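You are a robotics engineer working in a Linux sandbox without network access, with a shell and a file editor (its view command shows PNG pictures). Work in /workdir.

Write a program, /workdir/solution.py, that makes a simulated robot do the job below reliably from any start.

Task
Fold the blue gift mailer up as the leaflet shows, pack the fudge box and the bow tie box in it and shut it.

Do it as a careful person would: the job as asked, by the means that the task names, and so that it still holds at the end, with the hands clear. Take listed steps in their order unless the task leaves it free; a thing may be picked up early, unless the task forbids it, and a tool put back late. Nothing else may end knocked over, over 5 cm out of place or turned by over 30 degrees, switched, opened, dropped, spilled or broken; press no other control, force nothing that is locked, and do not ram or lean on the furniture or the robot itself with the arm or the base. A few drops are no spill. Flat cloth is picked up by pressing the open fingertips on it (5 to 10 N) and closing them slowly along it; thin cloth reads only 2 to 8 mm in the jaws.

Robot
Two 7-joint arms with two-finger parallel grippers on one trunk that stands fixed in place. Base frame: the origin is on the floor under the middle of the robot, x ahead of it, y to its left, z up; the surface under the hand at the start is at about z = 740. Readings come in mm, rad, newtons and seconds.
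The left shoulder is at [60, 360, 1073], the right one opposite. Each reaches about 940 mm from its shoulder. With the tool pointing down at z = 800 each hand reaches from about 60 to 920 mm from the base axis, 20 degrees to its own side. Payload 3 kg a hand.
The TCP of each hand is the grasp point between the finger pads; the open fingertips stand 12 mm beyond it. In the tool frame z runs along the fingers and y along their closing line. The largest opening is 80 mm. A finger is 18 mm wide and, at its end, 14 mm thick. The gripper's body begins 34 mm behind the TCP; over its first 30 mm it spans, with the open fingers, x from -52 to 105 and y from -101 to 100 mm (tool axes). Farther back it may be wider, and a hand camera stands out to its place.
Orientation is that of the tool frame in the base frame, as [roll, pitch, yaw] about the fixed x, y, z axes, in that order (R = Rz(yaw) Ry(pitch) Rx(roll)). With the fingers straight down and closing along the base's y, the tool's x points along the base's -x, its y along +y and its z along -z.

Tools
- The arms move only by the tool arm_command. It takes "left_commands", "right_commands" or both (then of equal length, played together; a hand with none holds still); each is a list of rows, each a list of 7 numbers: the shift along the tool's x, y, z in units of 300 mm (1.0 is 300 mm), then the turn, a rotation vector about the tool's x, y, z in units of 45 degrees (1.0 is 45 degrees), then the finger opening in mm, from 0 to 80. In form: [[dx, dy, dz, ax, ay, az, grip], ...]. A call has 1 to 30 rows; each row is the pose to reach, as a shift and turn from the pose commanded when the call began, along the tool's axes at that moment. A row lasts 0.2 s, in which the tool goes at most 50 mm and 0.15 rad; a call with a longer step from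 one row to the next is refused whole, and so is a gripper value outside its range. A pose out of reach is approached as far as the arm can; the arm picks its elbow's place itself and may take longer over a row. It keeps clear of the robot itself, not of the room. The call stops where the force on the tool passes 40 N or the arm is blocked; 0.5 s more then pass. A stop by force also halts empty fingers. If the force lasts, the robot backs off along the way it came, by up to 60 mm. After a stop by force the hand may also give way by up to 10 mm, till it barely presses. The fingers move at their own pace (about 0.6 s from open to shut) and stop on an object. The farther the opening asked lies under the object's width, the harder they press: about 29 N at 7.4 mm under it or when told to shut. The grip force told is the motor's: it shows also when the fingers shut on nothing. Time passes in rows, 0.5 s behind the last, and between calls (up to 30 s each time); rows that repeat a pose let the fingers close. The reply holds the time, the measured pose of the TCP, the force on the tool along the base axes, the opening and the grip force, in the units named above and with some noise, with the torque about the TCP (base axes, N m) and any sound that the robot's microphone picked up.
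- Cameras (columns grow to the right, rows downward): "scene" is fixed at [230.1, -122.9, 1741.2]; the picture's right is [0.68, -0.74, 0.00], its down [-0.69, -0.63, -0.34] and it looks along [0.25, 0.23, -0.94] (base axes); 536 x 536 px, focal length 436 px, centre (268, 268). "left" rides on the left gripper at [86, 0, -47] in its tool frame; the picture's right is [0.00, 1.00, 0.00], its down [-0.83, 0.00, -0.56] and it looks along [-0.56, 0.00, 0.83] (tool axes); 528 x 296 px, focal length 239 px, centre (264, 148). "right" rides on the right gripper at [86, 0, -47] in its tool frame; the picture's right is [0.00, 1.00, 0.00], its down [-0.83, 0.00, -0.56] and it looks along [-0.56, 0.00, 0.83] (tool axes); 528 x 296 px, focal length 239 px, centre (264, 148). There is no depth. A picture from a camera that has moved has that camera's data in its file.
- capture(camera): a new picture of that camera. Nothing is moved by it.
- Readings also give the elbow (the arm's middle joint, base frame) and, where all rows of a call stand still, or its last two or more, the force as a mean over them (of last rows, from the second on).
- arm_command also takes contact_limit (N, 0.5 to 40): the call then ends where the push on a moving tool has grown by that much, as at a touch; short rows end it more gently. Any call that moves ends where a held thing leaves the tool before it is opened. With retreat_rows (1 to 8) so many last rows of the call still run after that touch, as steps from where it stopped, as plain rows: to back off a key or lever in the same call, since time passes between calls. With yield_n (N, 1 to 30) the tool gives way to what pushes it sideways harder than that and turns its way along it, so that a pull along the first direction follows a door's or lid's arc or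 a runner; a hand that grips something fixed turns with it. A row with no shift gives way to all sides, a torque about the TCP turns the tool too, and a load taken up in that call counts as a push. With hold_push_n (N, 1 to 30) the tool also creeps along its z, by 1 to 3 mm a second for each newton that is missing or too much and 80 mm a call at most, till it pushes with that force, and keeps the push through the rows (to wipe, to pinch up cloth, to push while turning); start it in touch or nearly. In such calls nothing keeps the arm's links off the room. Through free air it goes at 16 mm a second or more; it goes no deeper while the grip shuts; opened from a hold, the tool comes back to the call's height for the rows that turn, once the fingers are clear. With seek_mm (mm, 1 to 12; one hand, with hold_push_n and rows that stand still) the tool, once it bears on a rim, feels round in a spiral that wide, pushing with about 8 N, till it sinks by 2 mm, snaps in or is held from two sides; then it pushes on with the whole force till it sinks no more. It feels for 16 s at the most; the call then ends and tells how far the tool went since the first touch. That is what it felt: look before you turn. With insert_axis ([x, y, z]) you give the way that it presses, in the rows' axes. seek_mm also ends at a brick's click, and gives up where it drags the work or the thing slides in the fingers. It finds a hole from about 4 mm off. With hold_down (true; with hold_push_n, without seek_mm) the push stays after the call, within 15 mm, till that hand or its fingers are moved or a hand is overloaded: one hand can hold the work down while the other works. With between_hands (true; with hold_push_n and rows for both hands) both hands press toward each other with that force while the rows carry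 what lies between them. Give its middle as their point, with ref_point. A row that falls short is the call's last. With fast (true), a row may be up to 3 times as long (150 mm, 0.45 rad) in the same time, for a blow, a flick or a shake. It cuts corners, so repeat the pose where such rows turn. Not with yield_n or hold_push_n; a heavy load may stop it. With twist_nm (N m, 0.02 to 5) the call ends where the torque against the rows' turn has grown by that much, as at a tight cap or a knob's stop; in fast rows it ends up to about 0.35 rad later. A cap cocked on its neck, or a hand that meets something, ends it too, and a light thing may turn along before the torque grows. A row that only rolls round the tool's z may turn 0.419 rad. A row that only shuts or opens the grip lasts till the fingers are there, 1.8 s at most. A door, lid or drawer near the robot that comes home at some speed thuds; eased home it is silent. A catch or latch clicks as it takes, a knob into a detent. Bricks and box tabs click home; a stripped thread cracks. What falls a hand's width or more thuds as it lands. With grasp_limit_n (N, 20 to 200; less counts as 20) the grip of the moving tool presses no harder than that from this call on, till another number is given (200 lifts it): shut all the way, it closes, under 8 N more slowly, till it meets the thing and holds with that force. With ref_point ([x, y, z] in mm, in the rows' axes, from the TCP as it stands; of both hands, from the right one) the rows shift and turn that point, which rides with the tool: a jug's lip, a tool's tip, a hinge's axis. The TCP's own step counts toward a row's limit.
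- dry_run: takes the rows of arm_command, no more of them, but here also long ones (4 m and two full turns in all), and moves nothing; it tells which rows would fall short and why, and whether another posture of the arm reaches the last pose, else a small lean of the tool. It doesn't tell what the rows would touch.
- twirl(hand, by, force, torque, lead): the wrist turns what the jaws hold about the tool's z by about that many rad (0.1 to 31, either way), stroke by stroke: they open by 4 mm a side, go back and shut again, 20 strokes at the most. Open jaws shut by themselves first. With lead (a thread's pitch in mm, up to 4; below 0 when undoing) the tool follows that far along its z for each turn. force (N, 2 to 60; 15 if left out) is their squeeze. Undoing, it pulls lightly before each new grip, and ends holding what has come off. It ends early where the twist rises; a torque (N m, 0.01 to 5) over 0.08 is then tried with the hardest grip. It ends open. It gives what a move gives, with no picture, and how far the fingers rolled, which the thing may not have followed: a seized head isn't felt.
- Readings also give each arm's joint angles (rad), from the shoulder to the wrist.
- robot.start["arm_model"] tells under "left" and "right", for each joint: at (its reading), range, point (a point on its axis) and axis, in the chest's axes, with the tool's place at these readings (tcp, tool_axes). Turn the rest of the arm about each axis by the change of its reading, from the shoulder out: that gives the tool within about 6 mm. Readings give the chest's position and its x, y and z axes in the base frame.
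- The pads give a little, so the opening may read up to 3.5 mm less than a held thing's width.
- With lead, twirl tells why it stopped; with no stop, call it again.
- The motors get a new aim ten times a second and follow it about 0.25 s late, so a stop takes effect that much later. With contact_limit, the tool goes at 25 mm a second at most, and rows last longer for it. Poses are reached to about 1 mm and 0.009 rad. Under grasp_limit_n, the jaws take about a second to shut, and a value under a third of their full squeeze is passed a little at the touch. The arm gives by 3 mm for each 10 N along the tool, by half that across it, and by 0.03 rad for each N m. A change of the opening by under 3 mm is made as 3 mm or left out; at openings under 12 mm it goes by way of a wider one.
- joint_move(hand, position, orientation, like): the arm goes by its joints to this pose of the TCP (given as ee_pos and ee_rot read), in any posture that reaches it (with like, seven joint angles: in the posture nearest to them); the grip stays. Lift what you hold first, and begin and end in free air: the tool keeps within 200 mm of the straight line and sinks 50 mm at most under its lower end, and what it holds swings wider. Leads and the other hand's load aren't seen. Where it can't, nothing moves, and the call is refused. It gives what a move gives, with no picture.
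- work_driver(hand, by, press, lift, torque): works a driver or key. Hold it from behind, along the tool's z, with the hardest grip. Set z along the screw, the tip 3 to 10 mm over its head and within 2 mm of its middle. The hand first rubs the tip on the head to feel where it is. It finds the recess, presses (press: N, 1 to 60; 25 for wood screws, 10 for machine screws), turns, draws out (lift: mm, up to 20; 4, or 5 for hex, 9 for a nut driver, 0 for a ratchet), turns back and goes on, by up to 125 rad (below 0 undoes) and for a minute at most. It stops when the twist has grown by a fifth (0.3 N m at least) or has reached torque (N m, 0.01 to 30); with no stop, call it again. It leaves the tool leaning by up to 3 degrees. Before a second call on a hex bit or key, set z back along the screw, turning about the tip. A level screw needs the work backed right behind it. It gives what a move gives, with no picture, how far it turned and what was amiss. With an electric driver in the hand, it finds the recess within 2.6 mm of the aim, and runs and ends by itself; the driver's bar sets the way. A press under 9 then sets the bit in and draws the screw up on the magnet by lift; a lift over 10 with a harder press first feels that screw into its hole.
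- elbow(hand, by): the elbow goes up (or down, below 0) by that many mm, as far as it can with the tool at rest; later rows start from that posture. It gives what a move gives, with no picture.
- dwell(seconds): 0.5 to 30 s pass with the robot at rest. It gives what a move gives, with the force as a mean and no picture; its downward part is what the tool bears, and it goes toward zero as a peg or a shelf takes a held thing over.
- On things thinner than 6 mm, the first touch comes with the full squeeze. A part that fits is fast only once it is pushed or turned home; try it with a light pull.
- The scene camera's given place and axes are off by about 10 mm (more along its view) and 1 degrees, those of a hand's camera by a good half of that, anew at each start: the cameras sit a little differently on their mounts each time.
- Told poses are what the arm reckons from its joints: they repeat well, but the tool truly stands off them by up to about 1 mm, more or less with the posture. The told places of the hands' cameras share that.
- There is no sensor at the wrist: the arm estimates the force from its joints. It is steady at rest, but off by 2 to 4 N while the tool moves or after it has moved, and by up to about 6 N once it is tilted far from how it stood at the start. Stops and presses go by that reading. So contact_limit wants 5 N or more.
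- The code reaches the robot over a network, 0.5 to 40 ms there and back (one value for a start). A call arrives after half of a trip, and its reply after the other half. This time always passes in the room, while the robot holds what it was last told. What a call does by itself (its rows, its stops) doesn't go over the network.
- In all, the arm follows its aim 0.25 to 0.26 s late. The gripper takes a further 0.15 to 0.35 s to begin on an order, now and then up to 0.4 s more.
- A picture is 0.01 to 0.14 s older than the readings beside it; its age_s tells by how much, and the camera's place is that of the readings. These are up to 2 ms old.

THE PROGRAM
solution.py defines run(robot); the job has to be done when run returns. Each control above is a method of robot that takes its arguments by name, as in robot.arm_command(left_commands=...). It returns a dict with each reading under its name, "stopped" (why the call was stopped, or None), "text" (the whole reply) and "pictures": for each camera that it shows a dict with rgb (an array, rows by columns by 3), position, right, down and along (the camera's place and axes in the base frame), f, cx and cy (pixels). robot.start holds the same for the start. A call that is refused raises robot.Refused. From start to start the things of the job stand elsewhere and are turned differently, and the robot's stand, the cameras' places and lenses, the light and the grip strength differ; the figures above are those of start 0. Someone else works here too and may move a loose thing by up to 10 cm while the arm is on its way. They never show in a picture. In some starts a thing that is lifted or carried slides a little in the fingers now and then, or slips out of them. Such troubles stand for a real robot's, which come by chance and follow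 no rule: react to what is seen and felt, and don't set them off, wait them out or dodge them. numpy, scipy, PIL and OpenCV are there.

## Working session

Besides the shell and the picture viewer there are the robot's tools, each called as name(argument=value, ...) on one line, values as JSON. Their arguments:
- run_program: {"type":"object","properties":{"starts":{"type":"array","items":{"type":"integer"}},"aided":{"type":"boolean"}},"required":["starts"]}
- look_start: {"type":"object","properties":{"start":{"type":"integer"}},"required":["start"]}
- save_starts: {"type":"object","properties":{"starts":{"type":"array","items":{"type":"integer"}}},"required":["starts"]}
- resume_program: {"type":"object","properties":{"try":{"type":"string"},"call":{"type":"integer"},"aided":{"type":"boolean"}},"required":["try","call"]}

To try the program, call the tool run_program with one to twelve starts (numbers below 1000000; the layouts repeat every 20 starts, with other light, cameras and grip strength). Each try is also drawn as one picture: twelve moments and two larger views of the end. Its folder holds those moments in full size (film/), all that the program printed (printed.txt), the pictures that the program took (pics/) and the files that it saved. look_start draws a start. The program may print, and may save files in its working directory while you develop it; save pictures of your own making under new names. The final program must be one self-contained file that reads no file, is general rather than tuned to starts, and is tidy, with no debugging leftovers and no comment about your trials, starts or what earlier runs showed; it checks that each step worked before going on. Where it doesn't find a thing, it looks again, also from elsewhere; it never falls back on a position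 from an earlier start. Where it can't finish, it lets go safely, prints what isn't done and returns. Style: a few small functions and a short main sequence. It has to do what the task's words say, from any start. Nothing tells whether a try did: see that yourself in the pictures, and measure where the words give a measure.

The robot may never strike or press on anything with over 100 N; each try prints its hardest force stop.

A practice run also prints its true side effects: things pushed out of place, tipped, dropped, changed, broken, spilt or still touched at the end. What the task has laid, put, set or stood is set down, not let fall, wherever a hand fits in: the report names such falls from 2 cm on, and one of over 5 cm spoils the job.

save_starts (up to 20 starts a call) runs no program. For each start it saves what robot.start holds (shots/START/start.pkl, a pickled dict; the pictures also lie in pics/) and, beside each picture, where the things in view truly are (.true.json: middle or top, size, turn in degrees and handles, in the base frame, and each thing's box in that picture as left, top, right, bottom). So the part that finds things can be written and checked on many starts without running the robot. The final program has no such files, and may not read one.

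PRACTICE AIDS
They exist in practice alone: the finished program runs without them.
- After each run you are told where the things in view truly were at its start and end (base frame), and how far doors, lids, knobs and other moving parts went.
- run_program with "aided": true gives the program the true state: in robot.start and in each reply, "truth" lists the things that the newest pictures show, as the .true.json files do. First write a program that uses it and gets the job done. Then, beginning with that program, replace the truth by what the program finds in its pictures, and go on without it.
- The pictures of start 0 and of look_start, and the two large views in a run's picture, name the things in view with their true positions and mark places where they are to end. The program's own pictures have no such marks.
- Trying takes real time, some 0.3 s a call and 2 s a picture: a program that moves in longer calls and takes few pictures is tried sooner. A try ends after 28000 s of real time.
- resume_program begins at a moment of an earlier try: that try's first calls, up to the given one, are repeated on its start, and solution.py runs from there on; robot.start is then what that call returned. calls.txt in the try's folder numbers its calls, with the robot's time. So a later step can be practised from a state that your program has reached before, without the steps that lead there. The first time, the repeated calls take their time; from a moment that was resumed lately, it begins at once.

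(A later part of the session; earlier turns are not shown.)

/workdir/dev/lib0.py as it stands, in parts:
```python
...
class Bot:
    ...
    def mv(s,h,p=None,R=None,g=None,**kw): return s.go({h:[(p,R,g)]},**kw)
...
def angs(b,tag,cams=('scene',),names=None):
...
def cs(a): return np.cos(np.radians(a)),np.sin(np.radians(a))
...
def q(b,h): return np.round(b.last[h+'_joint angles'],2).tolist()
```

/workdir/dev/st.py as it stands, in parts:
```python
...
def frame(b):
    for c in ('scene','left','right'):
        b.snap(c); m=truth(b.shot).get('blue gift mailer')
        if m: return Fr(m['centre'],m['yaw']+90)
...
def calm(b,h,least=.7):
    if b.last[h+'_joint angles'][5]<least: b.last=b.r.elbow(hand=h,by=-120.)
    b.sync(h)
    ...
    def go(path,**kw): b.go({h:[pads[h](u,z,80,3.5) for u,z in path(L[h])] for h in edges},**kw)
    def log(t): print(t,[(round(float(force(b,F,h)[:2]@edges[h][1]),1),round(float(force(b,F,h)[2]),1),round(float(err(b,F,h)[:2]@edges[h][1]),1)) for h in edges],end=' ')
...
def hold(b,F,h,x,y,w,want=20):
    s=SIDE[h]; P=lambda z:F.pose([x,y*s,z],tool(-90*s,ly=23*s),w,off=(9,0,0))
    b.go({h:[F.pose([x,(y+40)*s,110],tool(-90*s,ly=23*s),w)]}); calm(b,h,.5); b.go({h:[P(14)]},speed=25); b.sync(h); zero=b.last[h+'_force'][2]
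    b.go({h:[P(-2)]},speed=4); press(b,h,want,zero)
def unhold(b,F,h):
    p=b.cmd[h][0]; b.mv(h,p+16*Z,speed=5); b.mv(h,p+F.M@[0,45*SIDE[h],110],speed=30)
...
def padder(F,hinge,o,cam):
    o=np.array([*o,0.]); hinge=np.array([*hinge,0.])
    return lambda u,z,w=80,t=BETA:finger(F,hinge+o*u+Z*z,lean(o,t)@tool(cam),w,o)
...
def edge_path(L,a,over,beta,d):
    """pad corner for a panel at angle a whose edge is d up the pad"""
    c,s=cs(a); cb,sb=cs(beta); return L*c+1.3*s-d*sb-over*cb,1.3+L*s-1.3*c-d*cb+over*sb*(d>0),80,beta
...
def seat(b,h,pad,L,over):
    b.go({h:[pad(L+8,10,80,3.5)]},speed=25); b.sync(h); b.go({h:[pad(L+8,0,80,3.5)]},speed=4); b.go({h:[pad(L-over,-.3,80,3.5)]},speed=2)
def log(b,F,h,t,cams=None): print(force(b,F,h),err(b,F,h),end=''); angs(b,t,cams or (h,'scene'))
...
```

```bash
cd /workdir; ls; ls dev runs | head -80
```

```text
__pycache__
dev
geo.py
hs.py
lay.py
mont.py
pics
rect.py
runs
shots
solution.py
start0
tab.py
dev:
e1.py
go.sh
lib0.py
model.py
st.py
st_old.py
x1.py
x2.py
x3.py
x4.py
x5.py
x6.py
y1.py
y2.py
y3.py
y4.py
y5.py

runs:
002_start10
003_start12
004_start12
005_start12
006_start12
007_start12
008_start12
009_start12
010_start12
011_start12
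012_start12
013_start12
014_start12
015_start12
016_start12
017_start12
018_start12
019_start12
020_start12
021_start12
022_start12
023_start12
024_start12
025_start12
026_start12
027_start12
028_start12
029_start12
030_start12
031_start12
032_start12
033_start12
034_start12
035_start12
```

```bash
cd /workdir; cat dev/lib0.py; cat dev/st.py; cat dev/go.sh
```

```text
import numpy as np, cv2, pickle
from scipy.spatial.transform import Rotation as Rot, Slerp
np.set_printoptions(precision=1,suppress=True,linewidth=200)
def unit(v):
    v=np.asarray(v,float); return v/np.linalg.norm(v)
def Rz(a): return Rot.from_euler('z',a,degrees=True).as_matrix()
def Ry(a): return Rot.from_euler('y',a,degrees=True).as_matrix()
def Rx(a): return Rot.from_euler('x',a,degrees=True).as_matrix()
DOWN=np.diag([-1.,1,-1])
CAM_P=np.array([86.,0,-47]); CAM_R=np.array([[0,1,0],[-0.83,0,-0.56],[-0.56,0,0.83]]).T
CAM_R=Rot.from_matrix(CAM_R).as_matrix()
H=('left','right')
class Halt(Exception): pass
class Bot:
    def __init__(s,robot):
        s.r=robot; s.last=robot.start; s.cmd={}; s.grip={}
        for h in H: s.sync(h); s.grip[h]=min(80,s.last[h+'_width'])
    def meas(s,h):
        return np.array(s.last[h+'_ee_pos'],float),Rot.from_euler('xyz',s.last[h+'_ee_rot']).as_matrix()
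    def sync(s,h): s.cmd[h]=s.meas(h)
    def go(s,goals,speed=45,turn=0.14,hold=0,**kw):
        """goals: hand -> list of (p,R,grip); same length"""
        n=len(next(iter(goals.values())))
        rows={h:[] for h in goals}
        cur={h:s.cmd[h]+(s.grip[h],) for h in goals}
        for i in range(n):
            nxt={}
            k=1
            for h in goals:
                p,R,g=goals[h][i]
                p=cur[h][0] if p is None else np.array(p,float); R=cur[h][1] if R is None else R; g=cur[h][2] if g is None else g
                nxt[h]=(p,R,g)
                k=max(k,np.linalg.norm(p-cur[h][0])/speed,Rot.from_matrix(cur[h][1].T@R).magnitude()/turn)
            k=int(np.ceil(k-1e-6))
            for h in goals:
                p0,R0,g0=cur[h]; p,R,g=nxt[h]; rv=Rot.from_matrix(R0.T@R).as_rotvec()
                for j in range(1,k+1):
                    rows[h].append((p0+(p-p0)*j/k,R0@Rot.from_rotvec(rv*j/k).as_matrix(),g))
            cur=nxt
        for h in goals: rows[h]+=[rows[h][-1]]*hold
        N=len(next(iter(rows.values())))
        for a in range(0,N,30):
            args={}
            for h in goals:
                p0,R0=s.cmd[h]
                args[h+'_commands']=[[float(x) for x in np.r_[R0.T@(p-p0)/300,Rot.from_matrix(R0.T@R).as_rotvec()/(np.pi/4),g]] for p,R,g in rows[h][a:a+30]]
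            s.last=s.r.arm_command(**args,**kw)
            for h in goals:
                p,R,g=rows[h][a:a+30][-1]; s.cmd[h]=(p,R); s.grip[h]=g
            note=[l for l in s.last['text'].split('\n') if l.split(':')[0] not in s.last and not l.startswith('stopped')] + [f'{k}={v}' for k,v in s.last.items() if not any(w in k for w in ('left','right','chest','clock','text','stopped','truth','pictures','stops so far'))]
            if note: print('NOTE',' | '.join(note)[:300])
            if s.last['stopped']:
                print('STOP',s.last['stopped'][:150])
                for h in goals: s.sync(h)
                if 'contact_limit' not in kw and 'left the tool' not in s.last['stopped']: raise Halt()
                break
            for h in goals:
                e=s.meas(h)[0]-s.cmd[h][0]; er=Rot.from_matrix(s.meas(h)[1].T@s.cmd[h][1]).magnitude()
                if np.linalg.norm(e)>14 or er>.09: print('SHORT',h,e,round(er,2),s.last[h+'_joint angles']); raise Halt()
        return s.last
    def mv(s,h,p=None,R=None,g=None,**kw): return s.go({h:[(p,R,g)]},**kw)
    def snap(s,cam,name=None):
        r=s.r.capture(camera=cam); s.shot=r; pic=r['pictures'][cam]
        if name:
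            cv2.imwrite(name+'.png',pic['rgb'][:,:,::-1]); pickle.dump(r,open(name+'.pkl','wb'))
        return pic
    def show(s,tag=''):
        for h in H:
            p,R=s.meas(h)
            print(tag,h,'t',s.last['clock'],'p',p,'err',p-s.cmd[h][0],'F',s.last[h+'_force'],'w',s.last[h+'_width'])
def truth(r): return {t['name'].replace('blue gift mailer ',''):t for t in r['truth']}

TIP=12.
class Fr:
    def __init__(s,c,yaw): s.c=np.array([c[0],c[1],740.]); s.M=Rz(yaw)
    def pose(s,tip,R,g=None,off=(0,0,0)):
        """tool pose with the tool point (off from the tip centre) at tip, both in the mailer frame"""
        Rw=s.M@R; return s.c+s.M@np.array(tip,float)-Rw@(np.array([0,0,TIP])+off),Rw,g
    def loc(s,b,h):
        p,R=b.meas(h); return s.M.T@(p+R[:,2]*TIP-s.c)
def angs(b,tag,cams=('scene',),names=None):
    T={}
    for c in cams:
        b.snap(c); T.update(truth(b.shot))
    m=T.get('blue gift mailer')
    short=lambda n:''.join(w[0] for w in n.split())
    print(tag,m and (m['centre'],m['yaw'],m['tilt']),' '.join(f"{short(n)}={t['now']:.0f}" for n,t in sorted(T.items()) if 'now' in t and abs(t['now'])>0.5))
    return T

def tool(cam,lx=0,ly=0): return Rx(-ly)@Ry(lx)@Rz(cam)@DOWN
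def finger(F,pt,R,w,side,out=0,ox=0):
    """pose with the pad corner (or `out` mm outside it) of the finger lying toward `side` at pt"""
    k=np.sign((R.T@np.array(side,float))[1]); return F.pose(pt,R,w,off=(ox,k*(w/2+out),0))
def cs(a): return np.cos(np.radians(a)),np.sin(np.radians(a))
def frame(b):
    b.snap('scene'); m=truth(b.shot)['blue gift mailer']; return Fr(m['centre'],m['yaw']+90)
def force(b,F,h): return F.M.T@np.array(b.last[h+'_force'])
def flip_arc(L,a,r_end):
    """pad corner (distance from hinge along the flat panel, height) for panel angle a"""
    c,s=cs(a)
    if a<=45: return (L-4-.03*a)*c,L*s-.7*(1-a/45)
    if a<=90:
        t=(a-45)/45; return (L-5.4*(1-t))*c+1.5*t,L*.707+(r_end+1.5-L*.707)*t
    return r_end*c+1.5*s,1.5+r_end*s-1.5*c

def run(robot):
    try: main(Bot(robot))
    except Halt: print('halted')
def err(b,F,h): return F.M.T@(b.meas(h)[0]-b.cmd[h][0])

def elbow(b,h,z=1180):
    d=z-b.last[h+'_elbow'][2]
    if abs(d)>25: b.last=b.r.elbow(hand=h,by=float(d)); b.sync(h)
def q(b,h): return np.round(b.last[h+'_joint angles'],2).tolist()
Z=np.array([0,0,1.]); SIDE={'left':1,'right':-1}; OTHER={'left':'right','right':'left'}
def frame(b):
    for c in ('scene','left','right'):
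        b.snap(c); m=truth(b.shot).get('blue gift mailer')
        if m: return Fr(m['centre'],m['yaw']+90)
def now(b,name,cams=('scene','left','right')):
    for c in cams:
        b.snap(c); m=truth(b.shot).get(name)
        if m: return m['now']
def calm(b,h,least=.7):
    if b.last[h+'_joint angles'][5]<least: b.last=b.r.elbow(hand=h,by=-120.)
    b.sync(h)
def press(b,h,want,zero):
    for _ in range(4):
        miss=want-(b.last[h+'_force'][2]-zero)
        if abs(miss)<2.5: break
        b.mv(h,b.cmd[h][0]-Z*min(miss*.35,6),speed=3)
def lean(o,deg): return Rot.from_rotvec(np.cross(Z,o)*np.radians(deg)).as_matrix()
def park(b,h,x=450,z=1000): b.mv(h,[x,330*SIDE[h],z])
def raise_edges(b,F,edges,upto,OV=(2,2,2,2)):
    """edges: hand -> (hinge, outward, length, camera side)"""
    pads={h:padder(F,e[0],e[1],e[3]) for h,e in edges.items()}; L={h:e[2] for h,e in edges.items()}
    def go(path,**kw): b.go({h:[pads[h](u,z,80,3.5) for u,z in path(L[h])] for h in edges},**kw)
    def log(t): print(t,[(round(float(force(b,F,h)[:2]@edges[h][1]),1),round(float(force(b,F,h)[2]),1),round(float(err(b,F,h)[:2]@edges[h][1]),1)) for h in edges],end=' ')
    go(lambda L:[(L+8,70)])
    for h in edges: calm(b,h)
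    go(lambda L:[(L+8,10)],speed=25)
    for h in edges: b.sync(h)
    go(lambda L:[(L+8,0)],speed=4); go(lambda L:[(L-OV[0],-.5)],speed=2); log('p')
    for A in upto:
        go(lambda L:[(L*cs(a)[0]+1.2*cs(a)[1]-np.interp(a,(0,27,35,55),OV),L*cs(a)[1]) for a in A],speed=4); log(A[-1]); angs(b,'',('scene',))
    go(lambda L:[(L+8,L*cs(A[-1])[1]),(L+8,70)],speed=15)
def s0(b):
    park(b,'right'); park(b,'left')
    raise_edges(b,frame(b),{'left':((0,163),(0,1),60,0),'right':((0,-163),(0,-1),60,0)},[range(3,49,3)])
    park(b,'right'); park(b,'left'); angs(b,'s0',('scene',))
def hold(b,F,h,x,y,w,want=20):
    s=SIDE[h]; P=lambda z:F.pose([x,y*s,z],tool(-90*s,ly=23*s),w,off=(9,0,0))
    b.go({h:[F.pose([x,(y+40)*s,110],tool(-90*s,ly=23*s),w)]}); calm(b,h,.5); b.go({h:[P(14)]},speed=25); b.sync(h); zero=b.last[h+'_force'][2]
    b.go({h:[P(-2)]},speed=4); press(b,h,want,zero)
def unhold(b,F,h):
    p=b.cmd[h][0]; b.mv(h,p+16*Z,speed=5); b.mv(h,p+F.M@[0,45*SIDE[h],110],speed=30)
BETA=15
def arc(L,a,d=8):
    """pad corner (out from the hinge, height) that holds a panel at angle a"""
    c,s=cs(a); cb,sb=cs(BETA)
    if a>90-BETA: return (L-d)*c+1.5*s,1.5+(L-d)*s-1.5*c
    pre=1.5*np.clip((50-a)/25,0,1)
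    return L*c+1.5*s-d*sb-pre*cb,max(1.5+L*s-1.5*c-d*cb+pre*sb,4.4)
def padder(F,hinge,o,cam):
    o=np.array([*o,0.]); hinge=np.array([*hinge,0.])
    return lambda u,z,w=80,t=BETA:finger(F,hinge+o*u+Z*z,lean(o,t)@tool(cam),w,o)
def flip(b,h,pad,L,upto):
    b.go({h:[pad(L+8,14)]},speed=25); b.sync(h); b.go({h:[pad(L+6,4.4)]},speed=4)
    b.go({h:[pad(*arc(L,a)) for a in np.linspace(10,upto,14)]},speed=6)
def edge_path(L,a,over,beta,d):
    """pad corner for a panel at angle a whose edge is d up the pad"""
    c,s=cs(a); cb,sb=cs(beta); return L*c+1.3*s-d*sb-over*cb,1.3+L*s-1.3*c-d*cb+over*sb*(d>0),80,beta
def face_path(r,a,beta):
    c,s=cs(a); return r*c+1.5*s,1.5+r*s-1.5*c,80,beta
def seat(b,h,pad,L,over):
    b.go({h:[pad(L+8,10,80,3.5)]},speed=25); b.sync(h); b.go({h:[pad(L+8,0,80,3.5)]},speed=4); b.go({h:[pad(L-over,-.3,80,3.5)]},speed=2)
def log(b,F,h,t,cams=None): print(force(b,F,h),err(b,F,h),end=''); angs(b,t,cams or (h,'scene'))
def s1(b):
    F=frame(b); h='right'; pad=padder(F,(-56.6,25),(-1,0),90); L=62.8
    b.go({h:[pad(72,100,80,3.5)]}); calm(b,h); hold(b,F,'left',0,152,76); seat(b,h,pad,L,5); log(b,F,h,'seat')
    P=lambda a:edge_path(L,a,np.interp(a,(0,30,45,60),(5,3,3,0)),np.interp(a,(20,50),(3.5,15)),np.interp(a,(40,75),(0,12)))
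    for A in (range(3,19,3),range(21,37,3),range(40,76,5)):
        b.go({h:[pad(*P(a)) for a in A]},speed=6); log(b,F,h,A[-1])
    b.go({h:[pad(*face_path(51,a,15)) for a in (90,100,110,120,130,138)]},speed=6,hold=1); log(b,F,h,138)
    b.go({h:[pad(*face_path(51,a,15)) for a in (120,100,80)]+[pad(28,55),pad(38,120)]},speed=15); angs(b,'s1',(h,))
def s2(b):
    h='right'; F=frame(b); pad=padder(F,(56.6,25),(1,0),90); L=228.9
    b.go({h:[pad(L+8,100,80,3.5)]}); calm(b,h); seat(b,h,pad,L,4.5); log(b,F,h,'seat')
    P=lambda a:edge_path(L,a,np.interp(a,(0,10,40,60),(4.5,5,4,2)),np.interp(a,(15,40),(3.5,15)),np.interp(a,(35,65),(0,16)))
    for A in (range(1,13,1),range(14,31,2),range(33,67,3)):
        b.go({h:[pad(*P(a)) for a in A]},speed=12); log(b,F,h,A[-1])
    for A in (range(70,121,5),range(125,146,5),(150,)):
        b.go({h:[pad(*face_path(210,a,np.interp(a,(70,120),(15,0)))) for a in A]},speed=20,hold=1); log(b,F,h,A[-1])
    b.go({h:[pad(*face_path(210,a,0)) for a in range(140,69,-10)]+[pad(85,260,80,0)]},speed=30); angs(b,'s2',(h,'scene'))
#!/bin/bash
# usage: go.sh "s0 s1" [extra files] : builds solution.py running those stages
cd /workdir; { cat dev/lib0.py dev/st.py $2; echo "def main(b):"; for s in $1; do echo "    $s(b); b.last=b.r.dwell(seconds=.5); print('END $s t',b.last['clock'])"; done; } > solution.py; python3 -m py_compile solution.py
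```

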